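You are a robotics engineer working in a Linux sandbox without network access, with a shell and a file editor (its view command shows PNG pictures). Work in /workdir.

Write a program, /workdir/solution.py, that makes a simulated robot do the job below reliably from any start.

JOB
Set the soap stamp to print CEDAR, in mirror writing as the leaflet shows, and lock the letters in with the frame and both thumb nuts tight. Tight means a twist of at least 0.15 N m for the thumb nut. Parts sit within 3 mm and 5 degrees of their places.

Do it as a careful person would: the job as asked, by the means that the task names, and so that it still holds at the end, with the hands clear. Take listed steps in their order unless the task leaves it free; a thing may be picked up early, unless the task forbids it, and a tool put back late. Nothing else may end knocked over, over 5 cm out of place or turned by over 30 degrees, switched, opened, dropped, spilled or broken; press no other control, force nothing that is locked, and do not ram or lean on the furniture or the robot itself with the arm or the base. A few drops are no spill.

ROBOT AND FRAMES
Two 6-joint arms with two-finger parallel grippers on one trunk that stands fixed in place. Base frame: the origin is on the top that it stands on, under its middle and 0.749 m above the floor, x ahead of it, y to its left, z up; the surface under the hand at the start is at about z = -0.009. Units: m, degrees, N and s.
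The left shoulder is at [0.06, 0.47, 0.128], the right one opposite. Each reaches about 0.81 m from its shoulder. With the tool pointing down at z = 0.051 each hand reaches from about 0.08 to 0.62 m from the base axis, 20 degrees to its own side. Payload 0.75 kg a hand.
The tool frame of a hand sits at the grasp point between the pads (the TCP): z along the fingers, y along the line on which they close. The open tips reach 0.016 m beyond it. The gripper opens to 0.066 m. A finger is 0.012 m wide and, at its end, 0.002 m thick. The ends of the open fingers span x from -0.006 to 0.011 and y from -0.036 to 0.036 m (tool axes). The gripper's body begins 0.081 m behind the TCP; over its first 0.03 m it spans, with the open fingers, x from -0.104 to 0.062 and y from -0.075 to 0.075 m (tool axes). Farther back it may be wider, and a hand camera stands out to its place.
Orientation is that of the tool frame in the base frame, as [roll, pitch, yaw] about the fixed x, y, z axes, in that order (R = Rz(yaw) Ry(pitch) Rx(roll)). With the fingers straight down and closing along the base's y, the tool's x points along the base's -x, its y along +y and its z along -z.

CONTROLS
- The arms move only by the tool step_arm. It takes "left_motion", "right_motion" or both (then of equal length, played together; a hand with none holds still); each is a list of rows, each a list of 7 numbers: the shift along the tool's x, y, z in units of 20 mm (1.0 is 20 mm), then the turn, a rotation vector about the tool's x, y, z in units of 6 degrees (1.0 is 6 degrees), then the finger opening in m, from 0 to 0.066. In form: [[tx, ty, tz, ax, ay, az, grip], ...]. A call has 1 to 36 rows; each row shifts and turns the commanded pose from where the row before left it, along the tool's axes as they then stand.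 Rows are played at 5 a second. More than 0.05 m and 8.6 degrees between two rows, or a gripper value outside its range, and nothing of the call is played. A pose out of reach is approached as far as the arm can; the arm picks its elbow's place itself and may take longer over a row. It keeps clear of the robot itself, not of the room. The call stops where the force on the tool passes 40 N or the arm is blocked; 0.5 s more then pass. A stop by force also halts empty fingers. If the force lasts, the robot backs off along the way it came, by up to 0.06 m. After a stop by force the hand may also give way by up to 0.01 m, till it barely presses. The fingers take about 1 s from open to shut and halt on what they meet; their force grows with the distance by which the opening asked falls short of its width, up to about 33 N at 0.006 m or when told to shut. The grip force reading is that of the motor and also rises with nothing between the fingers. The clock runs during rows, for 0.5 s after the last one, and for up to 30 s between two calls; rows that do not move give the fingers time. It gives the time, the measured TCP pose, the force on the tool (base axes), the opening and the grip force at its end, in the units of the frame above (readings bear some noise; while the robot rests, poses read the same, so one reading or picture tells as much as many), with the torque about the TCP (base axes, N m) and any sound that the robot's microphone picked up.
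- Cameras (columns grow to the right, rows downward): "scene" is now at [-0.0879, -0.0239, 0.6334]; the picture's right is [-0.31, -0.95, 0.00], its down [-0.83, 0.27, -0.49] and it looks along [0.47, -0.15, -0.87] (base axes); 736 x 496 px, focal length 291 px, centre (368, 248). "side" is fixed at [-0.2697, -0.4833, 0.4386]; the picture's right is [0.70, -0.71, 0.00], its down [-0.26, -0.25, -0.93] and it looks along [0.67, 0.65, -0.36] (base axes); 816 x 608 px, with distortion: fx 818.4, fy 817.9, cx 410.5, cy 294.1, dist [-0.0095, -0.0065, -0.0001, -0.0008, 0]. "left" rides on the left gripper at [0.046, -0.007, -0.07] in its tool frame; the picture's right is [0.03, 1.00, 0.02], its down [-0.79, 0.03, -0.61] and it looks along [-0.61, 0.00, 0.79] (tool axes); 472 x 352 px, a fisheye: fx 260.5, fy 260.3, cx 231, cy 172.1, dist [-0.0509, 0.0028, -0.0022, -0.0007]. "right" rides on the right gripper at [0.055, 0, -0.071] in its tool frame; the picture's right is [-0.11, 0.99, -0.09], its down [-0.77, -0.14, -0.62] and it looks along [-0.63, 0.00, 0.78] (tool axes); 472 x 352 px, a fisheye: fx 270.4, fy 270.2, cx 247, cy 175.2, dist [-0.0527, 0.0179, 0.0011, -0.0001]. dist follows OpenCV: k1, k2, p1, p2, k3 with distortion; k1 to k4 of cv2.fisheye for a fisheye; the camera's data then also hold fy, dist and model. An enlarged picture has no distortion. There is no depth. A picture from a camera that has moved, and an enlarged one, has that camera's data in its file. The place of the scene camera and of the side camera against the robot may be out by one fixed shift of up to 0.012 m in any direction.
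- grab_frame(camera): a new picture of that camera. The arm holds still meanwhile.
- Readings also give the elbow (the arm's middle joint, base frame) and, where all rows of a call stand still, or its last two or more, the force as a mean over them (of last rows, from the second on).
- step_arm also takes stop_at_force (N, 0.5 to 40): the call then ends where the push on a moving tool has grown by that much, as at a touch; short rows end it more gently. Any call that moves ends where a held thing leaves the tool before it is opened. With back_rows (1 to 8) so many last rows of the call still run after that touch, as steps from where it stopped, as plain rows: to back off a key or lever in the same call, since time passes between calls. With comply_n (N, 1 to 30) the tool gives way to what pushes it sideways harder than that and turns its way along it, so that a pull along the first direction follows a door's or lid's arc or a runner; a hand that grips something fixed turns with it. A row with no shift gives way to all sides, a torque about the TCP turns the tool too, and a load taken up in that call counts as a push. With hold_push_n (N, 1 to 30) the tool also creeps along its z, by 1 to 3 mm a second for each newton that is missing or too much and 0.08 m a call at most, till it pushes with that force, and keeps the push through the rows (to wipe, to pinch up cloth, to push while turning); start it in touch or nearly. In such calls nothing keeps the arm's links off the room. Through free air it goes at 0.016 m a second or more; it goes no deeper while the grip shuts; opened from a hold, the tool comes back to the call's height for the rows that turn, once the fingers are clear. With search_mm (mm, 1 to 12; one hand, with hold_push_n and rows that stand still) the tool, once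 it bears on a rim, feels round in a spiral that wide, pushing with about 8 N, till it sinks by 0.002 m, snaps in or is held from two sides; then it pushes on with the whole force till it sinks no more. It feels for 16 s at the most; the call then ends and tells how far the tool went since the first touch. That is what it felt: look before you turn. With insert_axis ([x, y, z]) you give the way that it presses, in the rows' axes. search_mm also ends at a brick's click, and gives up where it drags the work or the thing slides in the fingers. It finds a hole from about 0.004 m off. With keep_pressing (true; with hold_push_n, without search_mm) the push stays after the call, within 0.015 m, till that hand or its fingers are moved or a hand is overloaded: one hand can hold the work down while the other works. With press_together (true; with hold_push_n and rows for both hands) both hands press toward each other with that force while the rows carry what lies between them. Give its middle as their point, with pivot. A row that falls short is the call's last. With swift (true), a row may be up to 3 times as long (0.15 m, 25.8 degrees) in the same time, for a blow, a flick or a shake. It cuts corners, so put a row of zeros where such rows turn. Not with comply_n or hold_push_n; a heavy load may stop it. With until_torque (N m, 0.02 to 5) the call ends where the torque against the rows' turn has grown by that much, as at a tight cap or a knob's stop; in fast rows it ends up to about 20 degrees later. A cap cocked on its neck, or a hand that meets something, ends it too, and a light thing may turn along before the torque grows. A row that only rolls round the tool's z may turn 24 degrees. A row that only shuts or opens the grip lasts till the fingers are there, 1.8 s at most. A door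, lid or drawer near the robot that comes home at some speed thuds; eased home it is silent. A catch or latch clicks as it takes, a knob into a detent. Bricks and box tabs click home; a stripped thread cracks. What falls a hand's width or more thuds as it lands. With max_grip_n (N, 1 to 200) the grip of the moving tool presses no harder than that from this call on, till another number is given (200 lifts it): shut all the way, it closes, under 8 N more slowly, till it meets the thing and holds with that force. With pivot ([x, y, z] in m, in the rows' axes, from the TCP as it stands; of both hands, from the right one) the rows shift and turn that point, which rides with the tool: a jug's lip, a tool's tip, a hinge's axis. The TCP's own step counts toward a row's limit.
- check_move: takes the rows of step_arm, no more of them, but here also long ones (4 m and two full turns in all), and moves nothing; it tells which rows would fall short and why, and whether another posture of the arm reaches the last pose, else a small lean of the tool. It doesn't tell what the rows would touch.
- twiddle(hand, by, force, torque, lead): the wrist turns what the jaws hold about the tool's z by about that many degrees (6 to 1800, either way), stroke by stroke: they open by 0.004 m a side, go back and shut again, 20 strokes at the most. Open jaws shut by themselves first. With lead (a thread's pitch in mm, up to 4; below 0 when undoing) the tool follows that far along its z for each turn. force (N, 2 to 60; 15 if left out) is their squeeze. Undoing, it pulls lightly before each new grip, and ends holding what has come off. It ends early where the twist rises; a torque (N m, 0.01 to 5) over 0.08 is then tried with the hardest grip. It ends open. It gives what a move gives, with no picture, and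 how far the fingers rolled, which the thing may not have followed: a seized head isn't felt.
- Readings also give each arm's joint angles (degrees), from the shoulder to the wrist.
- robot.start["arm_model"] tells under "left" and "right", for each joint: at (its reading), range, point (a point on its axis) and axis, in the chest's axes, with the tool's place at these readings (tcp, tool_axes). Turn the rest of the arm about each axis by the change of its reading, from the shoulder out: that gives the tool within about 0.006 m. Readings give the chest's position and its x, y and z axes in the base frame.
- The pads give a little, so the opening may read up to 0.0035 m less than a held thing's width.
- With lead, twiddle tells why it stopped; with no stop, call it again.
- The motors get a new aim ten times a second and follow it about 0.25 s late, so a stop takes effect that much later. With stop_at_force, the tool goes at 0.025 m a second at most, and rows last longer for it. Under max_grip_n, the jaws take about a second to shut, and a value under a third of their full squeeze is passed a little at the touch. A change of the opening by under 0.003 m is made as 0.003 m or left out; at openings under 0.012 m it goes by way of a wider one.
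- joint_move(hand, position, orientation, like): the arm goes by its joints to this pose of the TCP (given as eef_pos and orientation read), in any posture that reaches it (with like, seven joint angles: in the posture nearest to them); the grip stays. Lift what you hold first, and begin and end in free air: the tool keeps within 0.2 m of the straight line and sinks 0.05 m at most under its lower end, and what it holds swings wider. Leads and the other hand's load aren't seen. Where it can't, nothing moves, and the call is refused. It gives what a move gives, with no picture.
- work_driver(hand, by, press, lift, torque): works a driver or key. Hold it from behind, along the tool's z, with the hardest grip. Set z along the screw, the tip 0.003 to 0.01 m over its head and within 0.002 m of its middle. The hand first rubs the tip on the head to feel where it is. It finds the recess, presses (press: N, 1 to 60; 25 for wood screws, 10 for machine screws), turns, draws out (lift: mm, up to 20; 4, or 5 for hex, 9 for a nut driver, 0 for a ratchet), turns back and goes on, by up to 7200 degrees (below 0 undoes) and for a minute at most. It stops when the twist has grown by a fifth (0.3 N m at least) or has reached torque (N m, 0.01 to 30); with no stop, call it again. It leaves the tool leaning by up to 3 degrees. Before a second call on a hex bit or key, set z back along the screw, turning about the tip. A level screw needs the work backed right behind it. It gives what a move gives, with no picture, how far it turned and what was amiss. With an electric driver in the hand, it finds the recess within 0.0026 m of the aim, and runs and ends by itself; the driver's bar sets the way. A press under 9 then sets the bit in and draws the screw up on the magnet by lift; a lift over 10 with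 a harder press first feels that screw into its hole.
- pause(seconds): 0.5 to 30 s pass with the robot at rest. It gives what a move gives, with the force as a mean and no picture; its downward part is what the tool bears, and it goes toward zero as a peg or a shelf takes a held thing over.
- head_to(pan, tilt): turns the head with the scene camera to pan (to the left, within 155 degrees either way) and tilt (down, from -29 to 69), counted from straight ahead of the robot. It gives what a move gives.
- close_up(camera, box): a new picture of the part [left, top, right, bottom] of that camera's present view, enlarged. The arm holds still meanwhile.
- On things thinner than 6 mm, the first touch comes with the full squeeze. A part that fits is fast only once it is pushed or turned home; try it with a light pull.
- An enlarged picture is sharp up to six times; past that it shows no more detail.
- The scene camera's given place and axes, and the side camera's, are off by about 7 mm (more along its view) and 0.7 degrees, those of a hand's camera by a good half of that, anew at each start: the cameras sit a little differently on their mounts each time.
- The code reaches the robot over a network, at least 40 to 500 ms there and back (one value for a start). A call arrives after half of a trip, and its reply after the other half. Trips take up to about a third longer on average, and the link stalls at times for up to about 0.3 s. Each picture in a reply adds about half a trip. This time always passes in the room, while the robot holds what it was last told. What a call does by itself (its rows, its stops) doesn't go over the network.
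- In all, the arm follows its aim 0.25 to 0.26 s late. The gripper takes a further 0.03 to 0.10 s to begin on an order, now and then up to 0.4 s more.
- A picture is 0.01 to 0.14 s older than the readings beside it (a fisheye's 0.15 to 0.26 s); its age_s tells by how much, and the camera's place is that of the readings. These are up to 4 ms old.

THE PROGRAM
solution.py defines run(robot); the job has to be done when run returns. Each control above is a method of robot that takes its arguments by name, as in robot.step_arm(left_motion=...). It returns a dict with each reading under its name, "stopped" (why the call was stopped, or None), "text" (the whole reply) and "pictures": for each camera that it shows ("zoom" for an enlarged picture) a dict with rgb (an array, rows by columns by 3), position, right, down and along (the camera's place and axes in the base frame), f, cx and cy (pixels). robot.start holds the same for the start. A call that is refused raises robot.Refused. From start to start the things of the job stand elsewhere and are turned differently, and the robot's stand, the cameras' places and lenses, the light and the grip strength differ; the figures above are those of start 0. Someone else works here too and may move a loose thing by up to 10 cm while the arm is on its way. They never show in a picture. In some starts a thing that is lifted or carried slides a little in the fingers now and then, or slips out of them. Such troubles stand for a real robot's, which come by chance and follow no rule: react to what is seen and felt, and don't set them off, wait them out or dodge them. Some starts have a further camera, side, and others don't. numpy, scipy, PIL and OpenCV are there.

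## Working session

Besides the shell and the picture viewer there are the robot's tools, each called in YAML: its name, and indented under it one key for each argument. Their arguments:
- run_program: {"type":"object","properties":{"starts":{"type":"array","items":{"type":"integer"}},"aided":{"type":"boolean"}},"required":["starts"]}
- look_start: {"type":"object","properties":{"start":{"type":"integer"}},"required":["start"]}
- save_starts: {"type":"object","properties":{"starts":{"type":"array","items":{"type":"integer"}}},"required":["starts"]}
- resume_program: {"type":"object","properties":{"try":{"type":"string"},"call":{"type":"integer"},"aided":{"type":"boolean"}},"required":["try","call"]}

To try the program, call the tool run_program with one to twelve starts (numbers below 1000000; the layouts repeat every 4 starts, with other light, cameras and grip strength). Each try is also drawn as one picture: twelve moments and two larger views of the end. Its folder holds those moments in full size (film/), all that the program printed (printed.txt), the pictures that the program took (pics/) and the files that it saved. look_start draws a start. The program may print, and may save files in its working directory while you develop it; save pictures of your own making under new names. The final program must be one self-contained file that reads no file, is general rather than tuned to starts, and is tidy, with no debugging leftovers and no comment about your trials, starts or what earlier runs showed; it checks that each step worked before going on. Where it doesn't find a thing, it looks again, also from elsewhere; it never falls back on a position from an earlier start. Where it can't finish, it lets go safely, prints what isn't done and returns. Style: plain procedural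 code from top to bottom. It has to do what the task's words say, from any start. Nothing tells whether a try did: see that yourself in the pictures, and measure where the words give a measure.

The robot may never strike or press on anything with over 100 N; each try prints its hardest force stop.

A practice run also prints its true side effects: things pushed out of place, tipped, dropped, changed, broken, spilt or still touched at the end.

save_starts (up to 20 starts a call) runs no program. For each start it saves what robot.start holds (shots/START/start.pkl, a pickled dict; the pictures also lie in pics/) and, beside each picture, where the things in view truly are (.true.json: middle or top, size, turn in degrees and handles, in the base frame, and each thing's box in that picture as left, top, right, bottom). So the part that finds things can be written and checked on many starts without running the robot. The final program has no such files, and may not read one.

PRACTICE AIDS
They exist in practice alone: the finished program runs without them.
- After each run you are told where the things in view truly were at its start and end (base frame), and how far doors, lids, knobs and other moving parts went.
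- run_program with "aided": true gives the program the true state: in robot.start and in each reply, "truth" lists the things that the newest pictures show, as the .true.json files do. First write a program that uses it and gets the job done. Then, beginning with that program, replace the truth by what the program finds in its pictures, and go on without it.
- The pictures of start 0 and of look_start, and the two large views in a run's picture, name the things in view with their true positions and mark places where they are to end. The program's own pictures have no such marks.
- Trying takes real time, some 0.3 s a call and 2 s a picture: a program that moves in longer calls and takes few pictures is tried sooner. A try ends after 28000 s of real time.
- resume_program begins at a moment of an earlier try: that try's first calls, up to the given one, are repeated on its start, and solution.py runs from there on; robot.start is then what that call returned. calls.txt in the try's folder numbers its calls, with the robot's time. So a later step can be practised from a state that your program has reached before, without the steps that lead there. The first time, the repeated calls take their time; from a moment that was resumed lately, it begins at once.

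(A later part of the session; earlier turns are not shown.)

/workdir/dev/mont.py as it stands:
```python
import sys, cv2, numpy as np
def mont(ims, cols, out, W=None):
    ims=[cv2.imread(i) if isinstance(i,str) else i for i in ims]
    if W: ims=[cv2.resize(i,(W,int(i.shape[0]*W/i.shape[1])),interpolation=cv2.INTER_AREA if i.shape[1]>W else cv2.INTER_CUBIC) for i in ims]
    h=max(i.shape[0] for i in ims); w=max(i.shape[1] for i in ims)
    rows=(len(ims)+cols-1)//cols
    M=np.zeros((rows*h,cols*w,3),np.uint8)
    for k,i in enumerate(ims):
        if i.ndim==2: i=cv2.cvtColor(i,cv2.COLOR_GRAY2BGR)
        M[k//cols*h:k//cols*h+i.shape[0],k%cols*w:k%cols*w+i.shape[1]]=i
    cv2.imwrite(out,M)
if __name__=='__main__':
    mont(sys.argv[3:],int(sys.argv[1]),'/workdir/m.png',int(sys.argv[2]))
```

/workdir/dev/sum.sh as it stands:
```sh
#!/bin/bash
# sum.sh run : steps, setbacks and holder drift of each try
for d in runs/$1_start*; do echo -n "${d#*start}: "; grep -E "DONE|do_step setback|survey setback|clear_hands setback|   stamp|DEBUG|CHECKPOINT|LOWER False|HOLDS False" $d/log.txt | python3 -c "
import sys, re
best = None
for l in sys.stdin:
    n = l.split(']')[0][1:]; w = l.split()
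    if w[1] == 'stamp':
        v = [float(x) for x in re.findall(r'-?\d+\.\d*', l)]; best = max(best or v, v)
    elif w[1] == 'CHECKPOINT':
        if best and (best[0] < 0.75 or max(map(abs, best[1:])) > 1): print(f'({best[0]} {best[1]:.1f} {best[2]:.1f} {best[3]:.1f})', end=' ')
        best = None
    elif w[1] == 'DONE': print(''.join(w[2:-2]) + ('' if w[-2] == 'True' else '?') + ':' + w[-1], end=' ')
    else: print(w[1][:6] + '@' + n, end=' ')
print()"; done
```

run_program:
  starts: [58,59,60,61,62,63,64,65]

```text
start 58: the program ran to its end; ended at 574 s after 341 calls; force stops 0; side effects: none; picture: runs/027_start58/film.png
truly, at the start (base frame, m): stamp type holder middle [0.228, 0.082, 0.021], turned -78.0 degrees; letter r block middle [0.25, -0.029, 0.02], turned -24.0 degrees; letter a block middle [0.213, 0.232, 0.02], turned -156.0 degrees; letter d block middle [0.24, -0.075, 0.02], turned 151.0 degrees; letter e block middle [0.287, 0.282, 0.02], turned -45.0 degrees; letter c block middle [0.316, -0.037, 0.02], turned -34.0 degrees; keeper frame middle [0.335, 0.1, 0.013], turned -92.0 degrees; thumb nut middle [0.347, 0.241, 0.009], turned 154.0 degrees; thumb nut middle [0.385, -0.041, 0.009], turned -154.0 degrees; letter t block middle [0.277, 0.228, 0.02], turned -84.0 degrees; letter l block middle [0.201, 0.276, 0.02], turned -84.0 degrees; leaflet middle [0.541, 0.176, 0.127], turned -85.0 degrees; soap stamp kit board middle [0.283, 0.093, 0.002], turned -84.0 degrees; letter m block middle [0.311, -0.095, 0.02], turned -84.0 degrees
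truly, at the end (base frame, m): stamp type holder middle [0.228, 0.082, 0.021], turned -78.0 degrees; letter r block middle [0.221, 0.118, 0.033], turned -78.0 degrees; letter a block middle [0.225, 0.1, 0.033], turned -78.0 degrees; letter d block middle [0.228, 0.081, 0.033], turned -78.0 degrees; letter e block middle [0.232, 0.063, 0.033], turned -78.0 degrees; letter c block middle [0.236, 0.044, 0.033], turned -78.0 degrees; keeper frame middle [0.282, 0.089, 0.01], turned -77.0 degrees; thumb nut middle [0.347, 0.241, 0.009], turned 154.0 degrees; thumb nut middle [0.385, -0.041, 0.009], turned -154.0 degrees; letter l block middle [0.201, 0.276, 0.02], turned -84.0 degrees; letter t block middle [0.279, 0.23, 0.02], turned -85.0 degrees; letter m block middle [0.311, -0.095, 0.02], turned -84.0 degrees; leaflet middle [0.541, 0.176, 0.127], turned -85.0 degrees; soap stamp kit board middle [0.283, 0.093, 0.002], turned -84.0 degrees
Setback: D is not where it was
Setback: A slipped out of the fingers
Setback: frame slipped out of the fingers
calls 341 real 685 cpu 79

start 59: the program ran to its end; ended at 505 s after 321 calls; force stops 0; side effects: none; picture: runs/027_start59/film.png
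truly, at the start (base frame, m): stamp type holder middle [0.302, -0.005, 0.018], turned -99.0 degrees; letter r block middle [0.324, 0.126, 0.017], turned -129.0 degrees; letter a block middle [0.277, -0.18, 0.017], turned -142.0 degrees; letter d block middle [0.36, -0.132, 0.017], turned -109.0 degrees; letter e block middle [0.287, -0.117, 0.017], turned 3.0 degrees; letter c block middle [0.392, 0.173, 0.017], turned -168.0 degrees; keeper frame middle [0.4, -0.003, 0.01], turned 80.0 degrees; thumb nut middle [0.432, 0.14, 0.005], turned 129.0 degrees; thumb nut middle [0.4, -0.16, 0.005], turned 11.0 degrees; letter t block middle [0.375, 0.132, 0.017], turned -96.0 degrees; soap stamp kit board middle [0.354, 0.001, -0.002], turned -96.0 degrees; letter l block middle [0.315, 0.193, 0.017], turned -96.0 degrees; leaflet middle [0.614, -0.002, 0.123], turned -93.0 degrees; letter m block middle [0.342, -0.186, 0.017], turned -96.0 degrees
truly, at the end (base frame, m): stamp type holder middle [0.302, -0.005, 0.018], turned -99.0 degrees; letter r block middle [0.308, 0.031, 0.029], turned -99.0 degrees; letter a block middle [0.305, 0.013, 0.029], turned -99.0 degrees; letter d block middle [0.302, -0.006, 0.029], turned -99.0 degrees; letter e block middle [0.299, -0.025, 0.029], turned -99.0 degrees; letter c block middle [0.296, -0.043, 0.029], turned -99.0 degrees; keeper frame middle [0.374, -0.012, 0.008], turned -98.0 degrees; thumb nut middle [0.432, 0.14, 0.005], turned 129.0 degrees; thumb nut middle [0.4, -0.16, 0.005], turned 11.0 degrees; letter l block middle [0.315, 0.193, 0.017], turned -94.0 degrees; letter m block middle [0.342, -0.186, 0.017], turned -96.0 degrees; letter t block middle [0.375, 0.132, 0.017], turned -96.0 degrees
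Setback: D is not where it was
Setback: R slipped out of the fingers
Setback: frame slipped out of the fingers
calls 321 real 607 cpu 63

start 60: the program ran to its end; ended at 903 s after 498 calls; force stops 0; side effects: none; picture: runs/027_start60/film.png
truly, at the start (base frame, m): stamp type holder middle [0.281, 0.026, 0.019], turned -107.0 degrees; letter r block middle [0.31, 0.158, 0.017], turned -57.0 degrees; letter a block middle [0.265, -0.122, 0.017], turned 119.0 degrees; letter d block middle [0.256, -0.176, 0.017], turned 78.0 degrees; letter e block middle [0.37, 0.213, 0.017], turned 83.0 degrees; letter c block middle [0.327, -0.139, 0.017], turned 162.0 degrees; keeper frame middle [0.377, 0.002, 0.01], turned 91.0 degrees; thumb nut middle [0.417, 0.154, 0.006], turned 110.0 degrees; thumb nut middle [0.359, -0.161, 0.006], turned -36.0 degrees; letter m block middle [0.31, -0.188, 0.017], turned -99.0 degrees; letter t block middle [0.361, 0.155, 0.017], turned -99.0 degrees; letter l block middle [0.304, 0.223, 0.017], turned -98.0 degrees; soap stamp kit board middle [0.332, 0.015, -0.001], turned -99.0 degrees; leaflet middle [0.606, 0.051, 0.124], turned -98.0 degrees
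truly, at the end (base frame, m): stamp type holder middle [0.281, 0.026, 0.019], turned -107.0 degrees; letter r block middle [0.292, 0.061, 0.03], turned -107.0 degrees; letter a block middle [0.287, 0.043, 0.03], turned -107.0 degrees; letter d block middle [0.281, 0.025, 0.03], turned -107.0 degrees; letter e block middle [0.275, 0.007, 0.03], turned -107.0 degrees; letter c block middle [0.27, -0.011, 0.03], turned -107.0 degrees; keeper frame middle [0.322, 0.014, 0.016], turned 73.0 degrees; thumb nut middle [0.417, 0.154, 0.006], turned 110.0 degrees; thumb nut middle [0.359, -0.161, 0.006], turned -36.0 degrees; letter l block middle [0.304, 0.223, 0.017], turned -98.0 degrees; letter m block middle [0.31, -0.188, 0.017], turned -99.0 degrees; letter t block middle [0.361, 0.155, 0.017], turned -99.0 degrees
Setback: C is not where it was
Setback: a pose is out of the right arm's reach
Setback: frame slipped out of the fingers
calls 498 real 978 cpu 162

start 61: the program ran to its end; ended at 553 s after 287 calls; force stops 0; side effects: none; picture: runs/027_start61/film.png
truly, at the start (base frame, m): stamp type holder middle [0.253, 0.128, 0.021], turned -98.0 degrees; letter r block middle [0.272, -0.016, 0.019], turned 74.0 degrees; letter a block middle [0.244, 0.229, 0.019], turned 59.0 degrees; letter d block middle [0.306, 0.287, 0.019], turned 2.0 degrees; letter e block middle [0.267, -0.052, 0.019], turned -21.0 degrees; letter c block middle [0.348, 0.012, 0.019], turned -168.0 degrees; keeper frame middle [0.357, 0.129, 0.014], turned 89.0 degrees; thumb nut middle [0.353, 0.283, 0.009], turned -70.0 degrees; thumb nut middle [0.408, 0.011, 0.009], turned -127.0 degrees; letter m block middle [0.344, -0.05, 0.019], turned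 -83.0 degrees; letter t block middle [0.308, 0.249, 0.019], turned -83.0 degrees; letter l block middle [0.23, 0.292, 0.019], turned -83.0 degrees; soap stamp kit board middle [0.314, 0.124, 0.003], turned -83.0 degrees; leaflet middle [0.597, 0.15, 0.128], turned -89.0 degrees
truly, at the end (base frame, m): stamp type holder middle [0.253, 0.128, 0.021], turned -98.0 degrees; letter r block middle [0.258, 0.159, 0.031], turned -98.0 degrees; letter a block middle [0.255, 0.143, 0.031], turned -98.0 degrees; letter d block middle [0.253, 0.127, 0.031], turned -98.0 degrees; letter e block middle [0.251, 0.11, 0.031], turned -98.0 degrees; letter c block middle [0.248, 0.094, 0.031], turned -98.0 degrees; keeper frame middle [0.308, 0.126, 0.011], turned 86.0 degrees; thumb nut middle [0.353, 0.283, 0.009], turned -70.0 degrees; thumb nut middle [0.408, 0.011, 0.009], turned -127.0 degrees; letter l block middle [0.23, 0.292, 0.019], turned -83.0 degrees; letter t block middle [0.308, 0.249, 0.019], turned -83.0 degrees; soap stamp kit board middle [0.314, 0.124, 0.003], turned -83.0 degrees; letter m block middle [0.344, -0.05, 0.019], turned -83.0 degrees; leaflet middle [0.597, 0.15, 0.128], turned -89.0 degrees
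Setback: E slipped out of the fingers
Setback: frame slipped out of the fingers
calls 287 real 635 cpu 59

start 62: the program ran to its end; ended at 535 s after 307 calls; force stops 0; side effects: none; picture: runs/027_start62/film.png
truly, at the start (base frame, m): stamp type holder middle [0.228, 0.082, 0.021], turned -78.0 degrees; letter r block middle [0.25, -0.029, 0.02], turned -24.0 degrees; letter a block middle [0.213, 0.232, 0.02], turned -156.0 degrees; letter d block middle [0.24, -0.075, 0.02], turned 151.0 degrees; letter e block middle [0.287, 0.282, 0.02], turned -45.0 degrees; letter c block middle [0.316, -0.037, 0.02], turned -34.0 degrees; keeper frame middle [0.335, 0.1, 0.013], turned -92.0 degrees; thumb nut middle [0.347, 0.241, 0.009], turned 154.0 degrees; thumb nut middle [0.385, -0.041, 0.009], turned -154.0 degrees; letter m block middle [0.311, -0.095, 0.02], turned -84.0 degrees; soap stamp kit board middle [0.283, 0.093, 0.002], turned -84.0 degrees; leaflet middle [0.541, 0.176, 0.127], turned -85.0 degrees; letter t block middle [0.277, 0.228, 0.02], turned -84.0 degrees; letter l block middle [0.201, 0.276, 0.02], turned -84.0 degrees
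truly, at the end (base frame, m): stamp type holder middle [0.228, 0.082, 0.021], turned -78.0 degrees; letter r block middle [0.221, 0.119, 0.033], turned -78.0 degrees; letter a block middle [0.225, 0.1, 0.033], turned -78.0 degrees; letter d block middle [0.228, 0.081, 0.033], turned -78.0 degrees; letter e block middle [0.232, 0.063, 0.033], turned -78.0 degrees; letter c block middle [0.236, 0.044, 0.033], turned -78.0 degrees; keeper frame middle [0.294, 0.089, 0.011], turned -81.0 degrees; thumb nut middle [0.347, 0.241, 0.009], turned 154.0 degrees; thumb nut middle [0.385, -0.041, 0.009], turned -154.0 degrees; letter l block middle [0.201, 0.276, 0.02], turned -84.0 degrees; letter t block middle [0.277, 0.228, 0.02], turned -84.0 degrees; letter m block middle [0.311, -0.095, 0.02], turned -84.0 degrees; soap stamp kit board middle [0.283, 0.093, 0.002], turned -84.0 degrees; leaflet middle [0.541, 0.176, 0.127], turned -85.0 degrees
Setback: A slipped out of the fingers
Setback: frame slipped out of the fingers
calls 307 real 634 cpu 56

start 63: the program ran to its end; ended at 930 s after 505 calls; force stops 0; side effects: none; picture: runs/027_start63/film.png
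truly, at the start (base frame, m): stamp type holder middle [0.302, -0.005, 0.018], turned -99.0 degrees; letter r block middle [0.324, 0.126, 0.017], turned -129.0 degrees; letter a block middle [0.277, -0.18, 0.017], turned -142.0 degrees; letter d block middle [0.36, -0.132, 0.017], turned -109.0 degrees; letter e block middle [0.287, -0.117, 0.017], turned 3.0 degrees; letter c block middle [0.392, 0.173, 0.017], turned -168.0 degrees; keeper frame middle [0.4, -0.003, 0.01], turned 80.0 degrees; thumb nut middle [0.432, 0.14, 0.005], turned 129.0 degrees; thumb nut middle [0.4, -0.16, 0.005], turned 11.0 degrees; letter t block middle [0.375, 0.132, 0.017], turned -96.0 degrees; soap stamp kit board middle [0.354, 0.001, -0.002], turned -96.0 degrees; letter l block middle [0.316, 0.193, 0.017], turned -96.0 degrees; letter m block middle [0.342, -0.186, 0.017], turned -96.0 degrees; leaflet middle [0.614, -0.002, 0.123], turned -93.0 degrees
truly, at the end (base frame, m): stamp type holder middle [0.302, -0.005, 0.018], turned -99.0 degrees; letter r block middle [0.308, 0.033, 0.029], turned -99.0 degrees; letter a block middle [0.305, 0.013, 0.029], turned -99.0 degrees; letter d block middle [0.301, -0.006, 0.029], turned -99.0 degrees; letter e block middle [0.298, -0.024, 0.029], turned -99.0 degrees; letter c block middle [0.295, -0.043, 0.029], turned -99.0 degrees; keeper frame middle [0.366, -0.005, 0.008], turned -99.0 degrees; thumb nut middle [0.432, 0.14, 0.005], turned 129.0 degrees; thumb nut middle [0.4, -0.16, 0.005], turned 11.0 degrees; letter l block middle [0.315, 0.193, 0.017], turned -96.0 degrees; letter m block middle [0.342, -0.186, 0.017], turned -96.0 degrees; letter t block middle [0.375, 0.132, 0.017], turned -96.0 degrees
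Setback: C slipped out of the fingers
Setback: E slipped out of the fingers
Setback: the fingers do not get round E
Setback: the fingers do not get round E
Setback: E is not where it was
Setback: frame slipped out of the fingers
calls 505 real 1040 cpu 131

start 64: the program ran to its end; ended at 577 s after 305 calls; force stops 0; side effects: none; picture: runs/027_start64/film.png
truly, at the start (base frame, m): stamp type holder middle [0.281, 0.026, 0.019], turned -107.0 degrees; letter r block middle [0.31, 0.158, 0.017], turned -57.0 degrees; letter a block middle [0.265, -0.122, 0.017], turned 119.0 degrees; letter d block middle [0.256, -0.176, 0.017], turned 78.0 degrees; letter e block middle [0.37, 0.213, 0.017], turned 83.0 degrees; letter c block middle [0.327, -0.139, 0.017], turned 162.0 degrees; keeper frame middle [0.377, 0.002, 0.01], turned 91.0 degrees; thumb nut middle [0.417, 0.154, 0.006], turned 110.0 degrees; thumb nut middle [0.359, -0.161, 0.006], turned -36.0 degrees; letter t block middle [0.361, 0.155, 0.017], turned -99.0 degrees; letter m block middle [0.31, -0.188, 0.017], turned -99.0 degrees; letter l block middle [0.304, 0.223, 0.017], turned -98.0 degrees; soap stamp kit board middle [0.332, 0.015, -0.001], turned -99.0 degrees; leaflet middle [0.606, 0.051, 0.124], turned -98.0 degrees
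truly, at the end (base frame, m): stamp type holder middle [0.281, 0.026, 0.019], turned -107.0 degrees; letter r block middle [0.292, 0.063, 0.03], turned -107.0 degrees; letter a block middle [0.287, 0.043, 0.03], turned -107.0 degrees; letter d block middle [0.281, 0.025, 0.03], turned -107.0 degrees; letter e block middle [0.275, 0.007, 0.03], turned -107.0 degrees; letter c block middle [0.27, -0.011, 0.03], turned -107.0 degrees; keeper frame middle [0.353, 0.01, 0.01], turned 70.0 degrees; thumb nut middle [0.417, 0.154, 0.006], turned 110.0 degrees; thumb nut middle [0.359, -0.161, 0.006], turned -36.0 degrees; letter l block middle [0.304, 0.223, 0.017], turned -98.0 degrees; letter m block middle [0.31, -0.188, 0.017], turned -99.0 degrees; letter t block middle [0.361, 0.155, 0.017], turned -99.0 degrees
Setback: E slipped out of the fingers
Setback: frame slipped out of the fingers
calls 305 real 669 cpu 63

start 65: the program ran to its end; ended at 416 s after 228 calls; force stops 0; side effects: none; picture: runs/027_start65/film.png
truly, at the start (base frame, m): stamp type holder middle [0.253, 0.128, 0.021], turned -98.0 degrees; letter r block middle [0.272, -0.016, 0.019], turned 74.0 degrees; letter a block middle [0.244, 0.229, 0.019], turned 59.0 degrees; letter d block middle [0.306, 0.287, 0.019], turned 2.0 degrees; letter e block middle [0.267, -0.052, 0.019], turned -21.0 degrees; letter c block middle [0.348, 0.012, 0.019], turned -168.0 degrees; keeper frame middle [0.357, 0.129, 0.014], turned 89.0 degrees; thumb nut middle [0.353, 0.283, 0.009], turned -70.0 degrees; thumb nut middle [0.408, 0.011, 0.009], turned -127.0 degrees; letter m block middle [0.344, -0.05, 0.019], turned -83.0 degrees; soap stamp kit board middle [0.314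, 0.124, 0.003], turned -83.0 degrees; letter t block middle [0.308, 0.249, 0.019], turned -83.0 degrees; letter l block middle [0.23, 0.292, 0.019], turned -83.0 degrees; leaflet middle [0.597, 0.15, 0.128], turned -89.0 degrees
truly, at the end (base frame, m): stamp type holder middle [0.253, 0.128, 0.021], turned -98.0 degrees; letter r block middle [0.324, 0.096, 0.016], turned -152.0 degrees; letter a block middle [0.255, 0.143, 0.031], turned -98.0 degrees; letter d block middle [0.253, 0.127, 0.031], turned -98.0 degrees; letter e block middle [0.251, 0.11, 0.031], turned -98.0 degrees; letter c block middle [0.248, 0.094, 0.031], turned -98.0 degrees; keeper frame middle [0.365, 0.128, 0.014], turned 96.0 degrees; thumb nut middle [0.353, 0.283, 0.009], turned -70.0 degrees; thumb nut middle [0.408, 0.011, 0.009], turned -127.0 degrees; letter l block middle [0.23, 0.291, 0.019], turned -83.0 degrees; letter t block middle [0.308, 0.249, 0.019], turned -83.0 degrees; soap stamp kit board middle [0.314, 0.124, 0.003], turned -83.0 degrees; letter m block middle [0.344, -0.051, 0.019], turned -83.0 degrees; leaflet middle [0.597, 0.15, 0.128], turned -89.0 degrees
Setback: R slipped out of the fingers
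calls 228 real 505 cpu 41
```

```bash
cd /workdir && dev/sum.sh 027 | cut -c1-300; grep -E "INJECT|PLAN|do_step setback|STRAY|INPLACE" runs/027_start60/log.txt runs/027_start63/log.txt -h | sed 's/  */ /g; s/array//g; s/np.float64//; s/supports.*//' | cut -c1-150; python3 dev/mont.py 4 450 $(for s in 58 59 60 61 62 63 64 65; do ls runs/027_start$s/pics/*_zoom.png | sort -t/ -k4 -n | tail -2 | head -1; done)
```

```text
58: C:30 E:28 do_ste@100 D:31 do_ste@159 A?:22 A?:20 A:30 R:29 do_ste@324 
59: C:29 E:31 do_ste@100 D:35 A:36 do_ste@200 R?:21 R:40 do_ste@304 
60: do_ste@34 C:34 E:37 do_ste@135 D?:19 D?:20 D?:19 D?:18 D?:19 D?:20 D:34 A:38 R:28 do_ste@481 
61: C:28 do_ste@75 E?:20 E:30 D:28 A:27 R:31 do_ste@270 
62: C:39 E:27 D:32 do_ste@157 A?:20 A:31 R:29 do_ste@289 
63: do_ste@41 C:28 do_ste@100 C:27 do_ste@175 do_ste@206 E?:27 E?:20 do_ste@303 E:35 D:36 A:33 R:33 do_ste@487 
64: C:32 do_ste@82 E?:21 E:30 D:33 A:34 R:28 do_ste@288 
65: C:30 E:31 D:35 A:38 do_ste@198 
[30] PLAN C right goals 1 w 22.9 from [ 331.08 -137.21 0. ] tilt 0 head 162 lean 0 to [274.24 -9.33 13.14] tilt 0 head -107 lean 0
[34] do_step setback C is not where it was
[45] PLAN C right goals 1 w 22.9 from [320.41 -71. 0. ] tilt 0 head 166 lean 0 to [274.24 -9.34 13.14] tilt 0 head -107 lean 0
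[83] PLAN E left goals 1 w 22.9 from [373.01 213.23 0. ] tilt 0 head -96 lean 0 to [279.68 8.73 13.14] tilt 0 head 73 lean 0
[124] PLAN D right goals 1 w 22.9 from [ 260.06 -173.69 0. ] tilt 0 head 78 lean 0 to [285.13 26.78 13.14] tilt 0 head -107 lean 0
[135] INJECT drop D 30
[135] do_step setback a pose is out of the right arm's reach
[151] STRAY D True ['D'] [(([333.23, -97.13, 10.6 ]), ([-0.99, -0.08, -0.11]), (-3.2))] 
[151] PLAN D right goals 0 w 22.9 from [333.23 -97.13 10.6 ] tilt 97 head -31 lean 5 to [ 263.3 -177. 9.26] tilt 90 head -30 lean 5
[186] STRAY D True ['D'] [(([ 262.73, -181.21, 9.85]), ([ 0.99, 0.05, -0.11]), (-3.6))] 
[186] PLAN D right goals 0 w 22.9 from [ 262.73 -181.21 9.85] tilt 97 head -31 lean 3 to [ 263.3 -177. 9.26] tilt 90 head -30 lean 5
[222] STRAY D True ['D'] [(([ 263.48, -181.32, 10.69]), ([-0.99, -0.07, -0.12]), (-3.2))] 
[222] PLAN D right goals 0 w 22.9 from [ 263.48 -181.32 10.69] tilt 97 head -31 lean 4 to [ 263.3 -177. 9.26] tilt 90 head -30 lean 5
[257] STRAY D True ['D'] [(([ 262.42, -181.79, 10.83]), ([-0.99, -0.07, -0.13]), (-3.3))] 
[257] PLAN D right goals 0 w 22.9 from [ 262.42 -181.79 10.83] tilt 98 head -31 lean 5 to [ 263.3 -177. 9.26] tilt 90 head -30 lean 5
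[291] STRAY D True ['D'] [(([ 262.54, -180.83, 10.5 ]), ([-0.99, -0.06, -0.11]), (-3.1))] 
[291] PLAN D right goals 0 w 22.9 from [ 262.54 -180.83 10.5 ] tilt 97 head -31 lean 4 to [ 263.3 -177. 9.26] tilt 90 head -30 lean 5
[326] STRAY D True ['D'] [(([ 264.89, -181.38, 9.7 ]), ([-0.99, -0.07, -0.08]), (-2.9))] 
[326] PLAN D right goals 0 w 22.9 from [ 264.89 -181.38 9.7 ] tilt 95 head 146 lean 40 to [ 263.3 -177. 2.4] tilt 15 head -30 lean 40
[354] PLAN D right goals 1 w 22.9 from [ 263. -180.9 0. ] tilt 0 head 151 lean 0 to [285.14 26.81 13.14] tilt 0 head -107 lean 0
[392] PLAN A right goals 1 w 22.9 from [ 269.27 -120.23 0. ] tilt 0 head 119 lean 0 to [290.54 44.82 13.14] tilt 0 head -107 lean 0
[434] PLAN R left goals 1 w 22.9 from [313.05 158.5 0. ] tilt 0 head 123 lean 0 to [296.01 62.94 13.14] tilt 0 head 73 lean 0
[466] PLAN frame left goals 2 w 46.1 from [380.56 2.99 7.16] tilt 0 head 91 lean 0 to [284.89 26.36 23.92] tilt 0 head 73 lean 0
[479] INJECT drop frame 14
[481] do_step setback frame slipped out of the fingers
[31] PLAN C left goals 1 w 22.8 from [389.97 173.34 0. ] tilt 0 head 12 lean 0 to [293.42 -39.61 13.09] tilt 0 head 80 lean 0
[41] do_step setback C slipped out of the fingers
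[53] PLAN C left goals 1 w 22.8 from [389.37 172.59 0. ] tilt 0 head 13 lean 0 to [293.42 -39.61 13.09] tilt 0 head 80 lean 0
[86] PLAN E right goals 1 w 22.8 from [ 284.81 -114.15 0. ] tilt 0 head 3 lean 0 to [296.54 -21.09 13.09] tilt 0 head -100 lean 0
[98] INJECT drop E 30
[100] do_step setback E slipped out of the fingers
[118] STRAY E True ['E'] [(([354.04, 2.69, 9.4 ]), ([-1. , -0.01, -0.01]), (-0.2))] 
[118] INPLACE C right head -97
[162] STRAY E True ['E'] [(([353.96, 2.6 , 9.98]), ([-1. , -0.01, -0.04]), (-0.5))] 
[162] PLAN E right goals 0 w 22.8 from [353.96 2.6 9.98] tilt 92 head -121 lean 37 to [ 297.15 -123.81 2.39] tilt 15 head -30 lean 40
[175] do_step setback the fingers do not get round E
[195] STRAY E True ['E'] [(([354.11, 2.75, 9.22]), ([ 1. , 0.01, -0.01]), (-0.5))] 
[195] PLAN E right goals 0 w 22.8 from [354.11 2.75 9.22] tilt 91 head -121 lean 36 to [ 297.15 -123.81 2.39] tilt 15 head -30 lean 40
[206] do_step setback the fingers do not get round E
[226] STRAY E True ['E'] [(([362.14, -1.97, 8.9 ]), ([-1., -0., 0.]), (-0.4))] 
[226] PLAN E right goals 0 w 22.8 from [362.14 -1.97 8.9 ] tilt 90 head -123 lean 5 to [ 297.15 -123.81 9.23] tilt 90 head 0 lean 5
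[270] STRAY E True ['E'] [(([ 295.63, -121.81, 9.3 ]), ([-1. , 0.02, 0.01]), (-0.2))] 
[270] PLAN E right goals 0 w 22.8 from [ 295.63 -121.81 9.3 ] tilt 90 head -180 lean 35 to [ 297.15 -123.81 2.39] tilt 15 head -30 lean 40
[299] PLAN E right goals 1 w 22.8 from [ 295.08 -124.65 0. ] tilt 0 head -31 lean 0 to [296.45 -20.88 13.09] tilt 0 head -100 lean 0
[303] do_step setback E is not where it was
[315] PLAN E right goals 1 w 22.8 from [ 247.91 -122.59 0. ] tilt 0 head -30 lean 0 to [296.45 -20.88 13.09] tilt 0 head -100 lean 0
[355] PLAN D right goals 1 w 22.8 from [ 357.17 -128.57 0. ] tilt 0 head -108 lean 0 to [299.52 -2.43 13.09] tilt 0 head -100 lean 0
[396] PLAN A right goals 1 w 22.8 from [ 274.12 -175.74 0. ] tilt 0 head -142 lean 0 to [302.64 16.1 13.09] tilt 0 head -100 lean 0
[434] PLAN R left goals 1 w 22.8 from [322.53 127.09 0. ] tilt 0 head 50 lean 0 to [305.76 34.59 13.09] tilt 0 head 80 lean 0
[472] PLAN frame left goals 2 w 46.0 from [399.95 -1.27 7.54] tilt 0 head -97 lean 0 to [299.45 -2.56 23.84] tilt 0 head 80 lean 0
[485] INJECT drop frame 40
[487] do_step setback frame slipped out of the fingers
```

View /workdir/m.png

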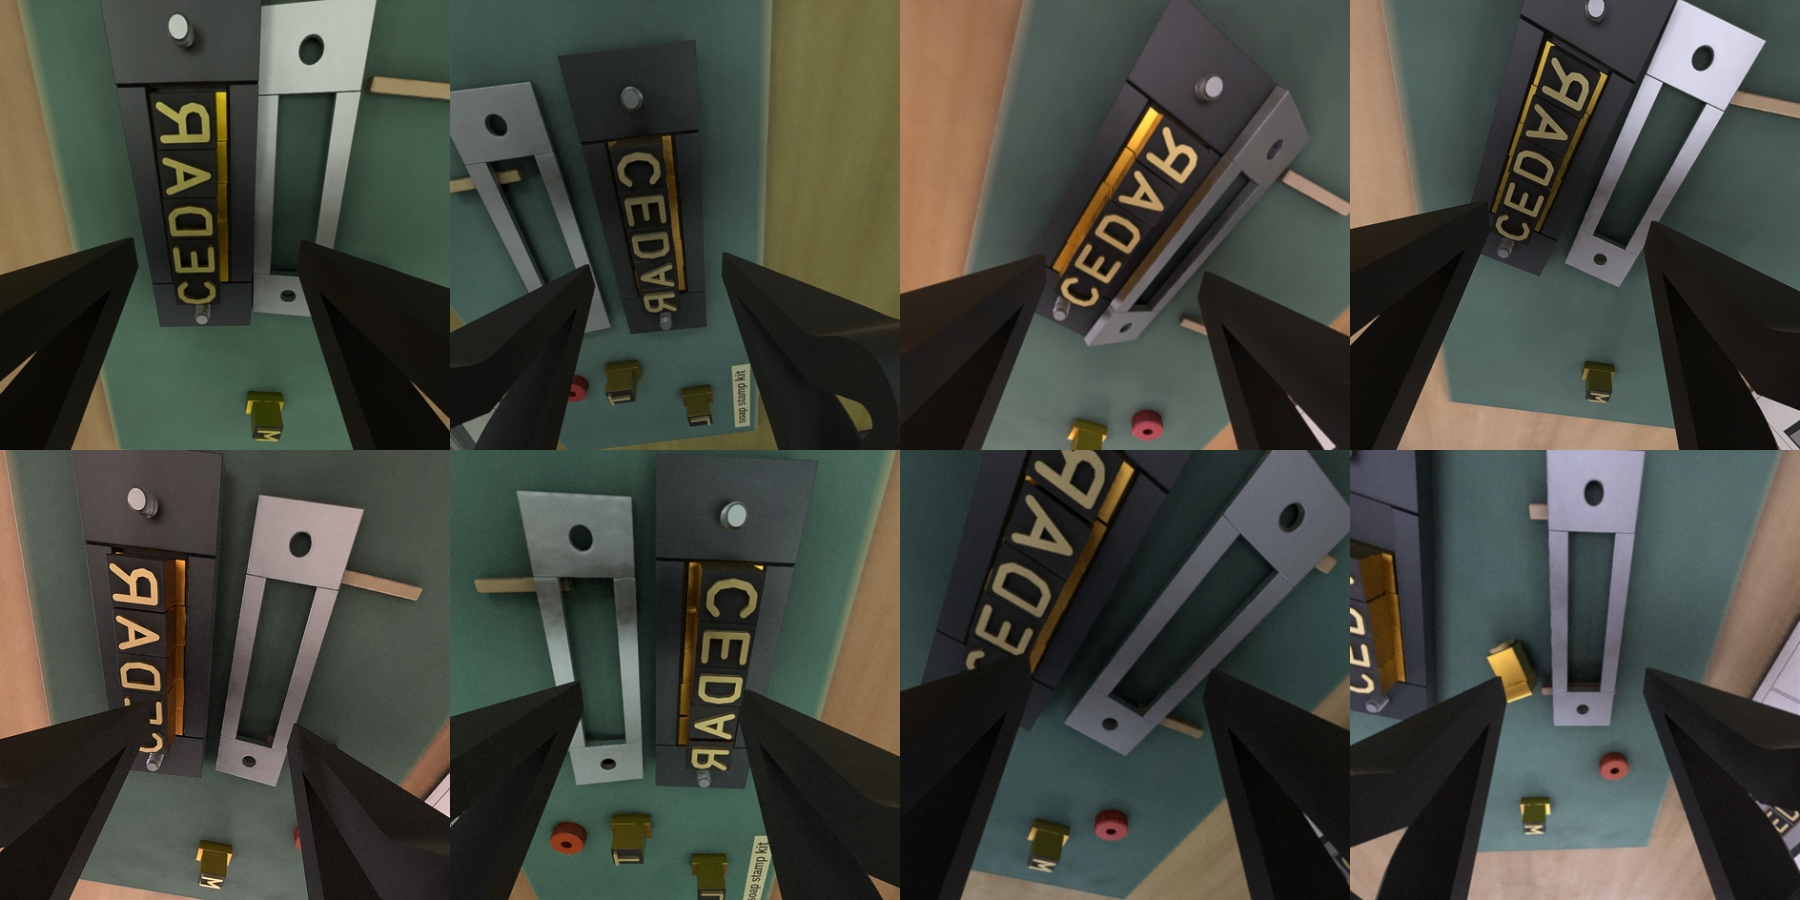

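```bash
cd /workdir && ls runs/027_start60/stray* && python3 dev/mont.py 4 450 runs/027_start60/v0186_*.jpg runs/027_start63/v0162_*.jpg
```

```text
runs/027_start60/stray_151.pkl
runs/027_start60/stray_186.pkl
runs/027_start60/stray_222.pkl
runs/027_start60/stray_257.pkl
runs/027_start60/stray_291.pkl
runs/027_start60/stray_326.pkl
runs/027_start60/stray_498.pkl
```

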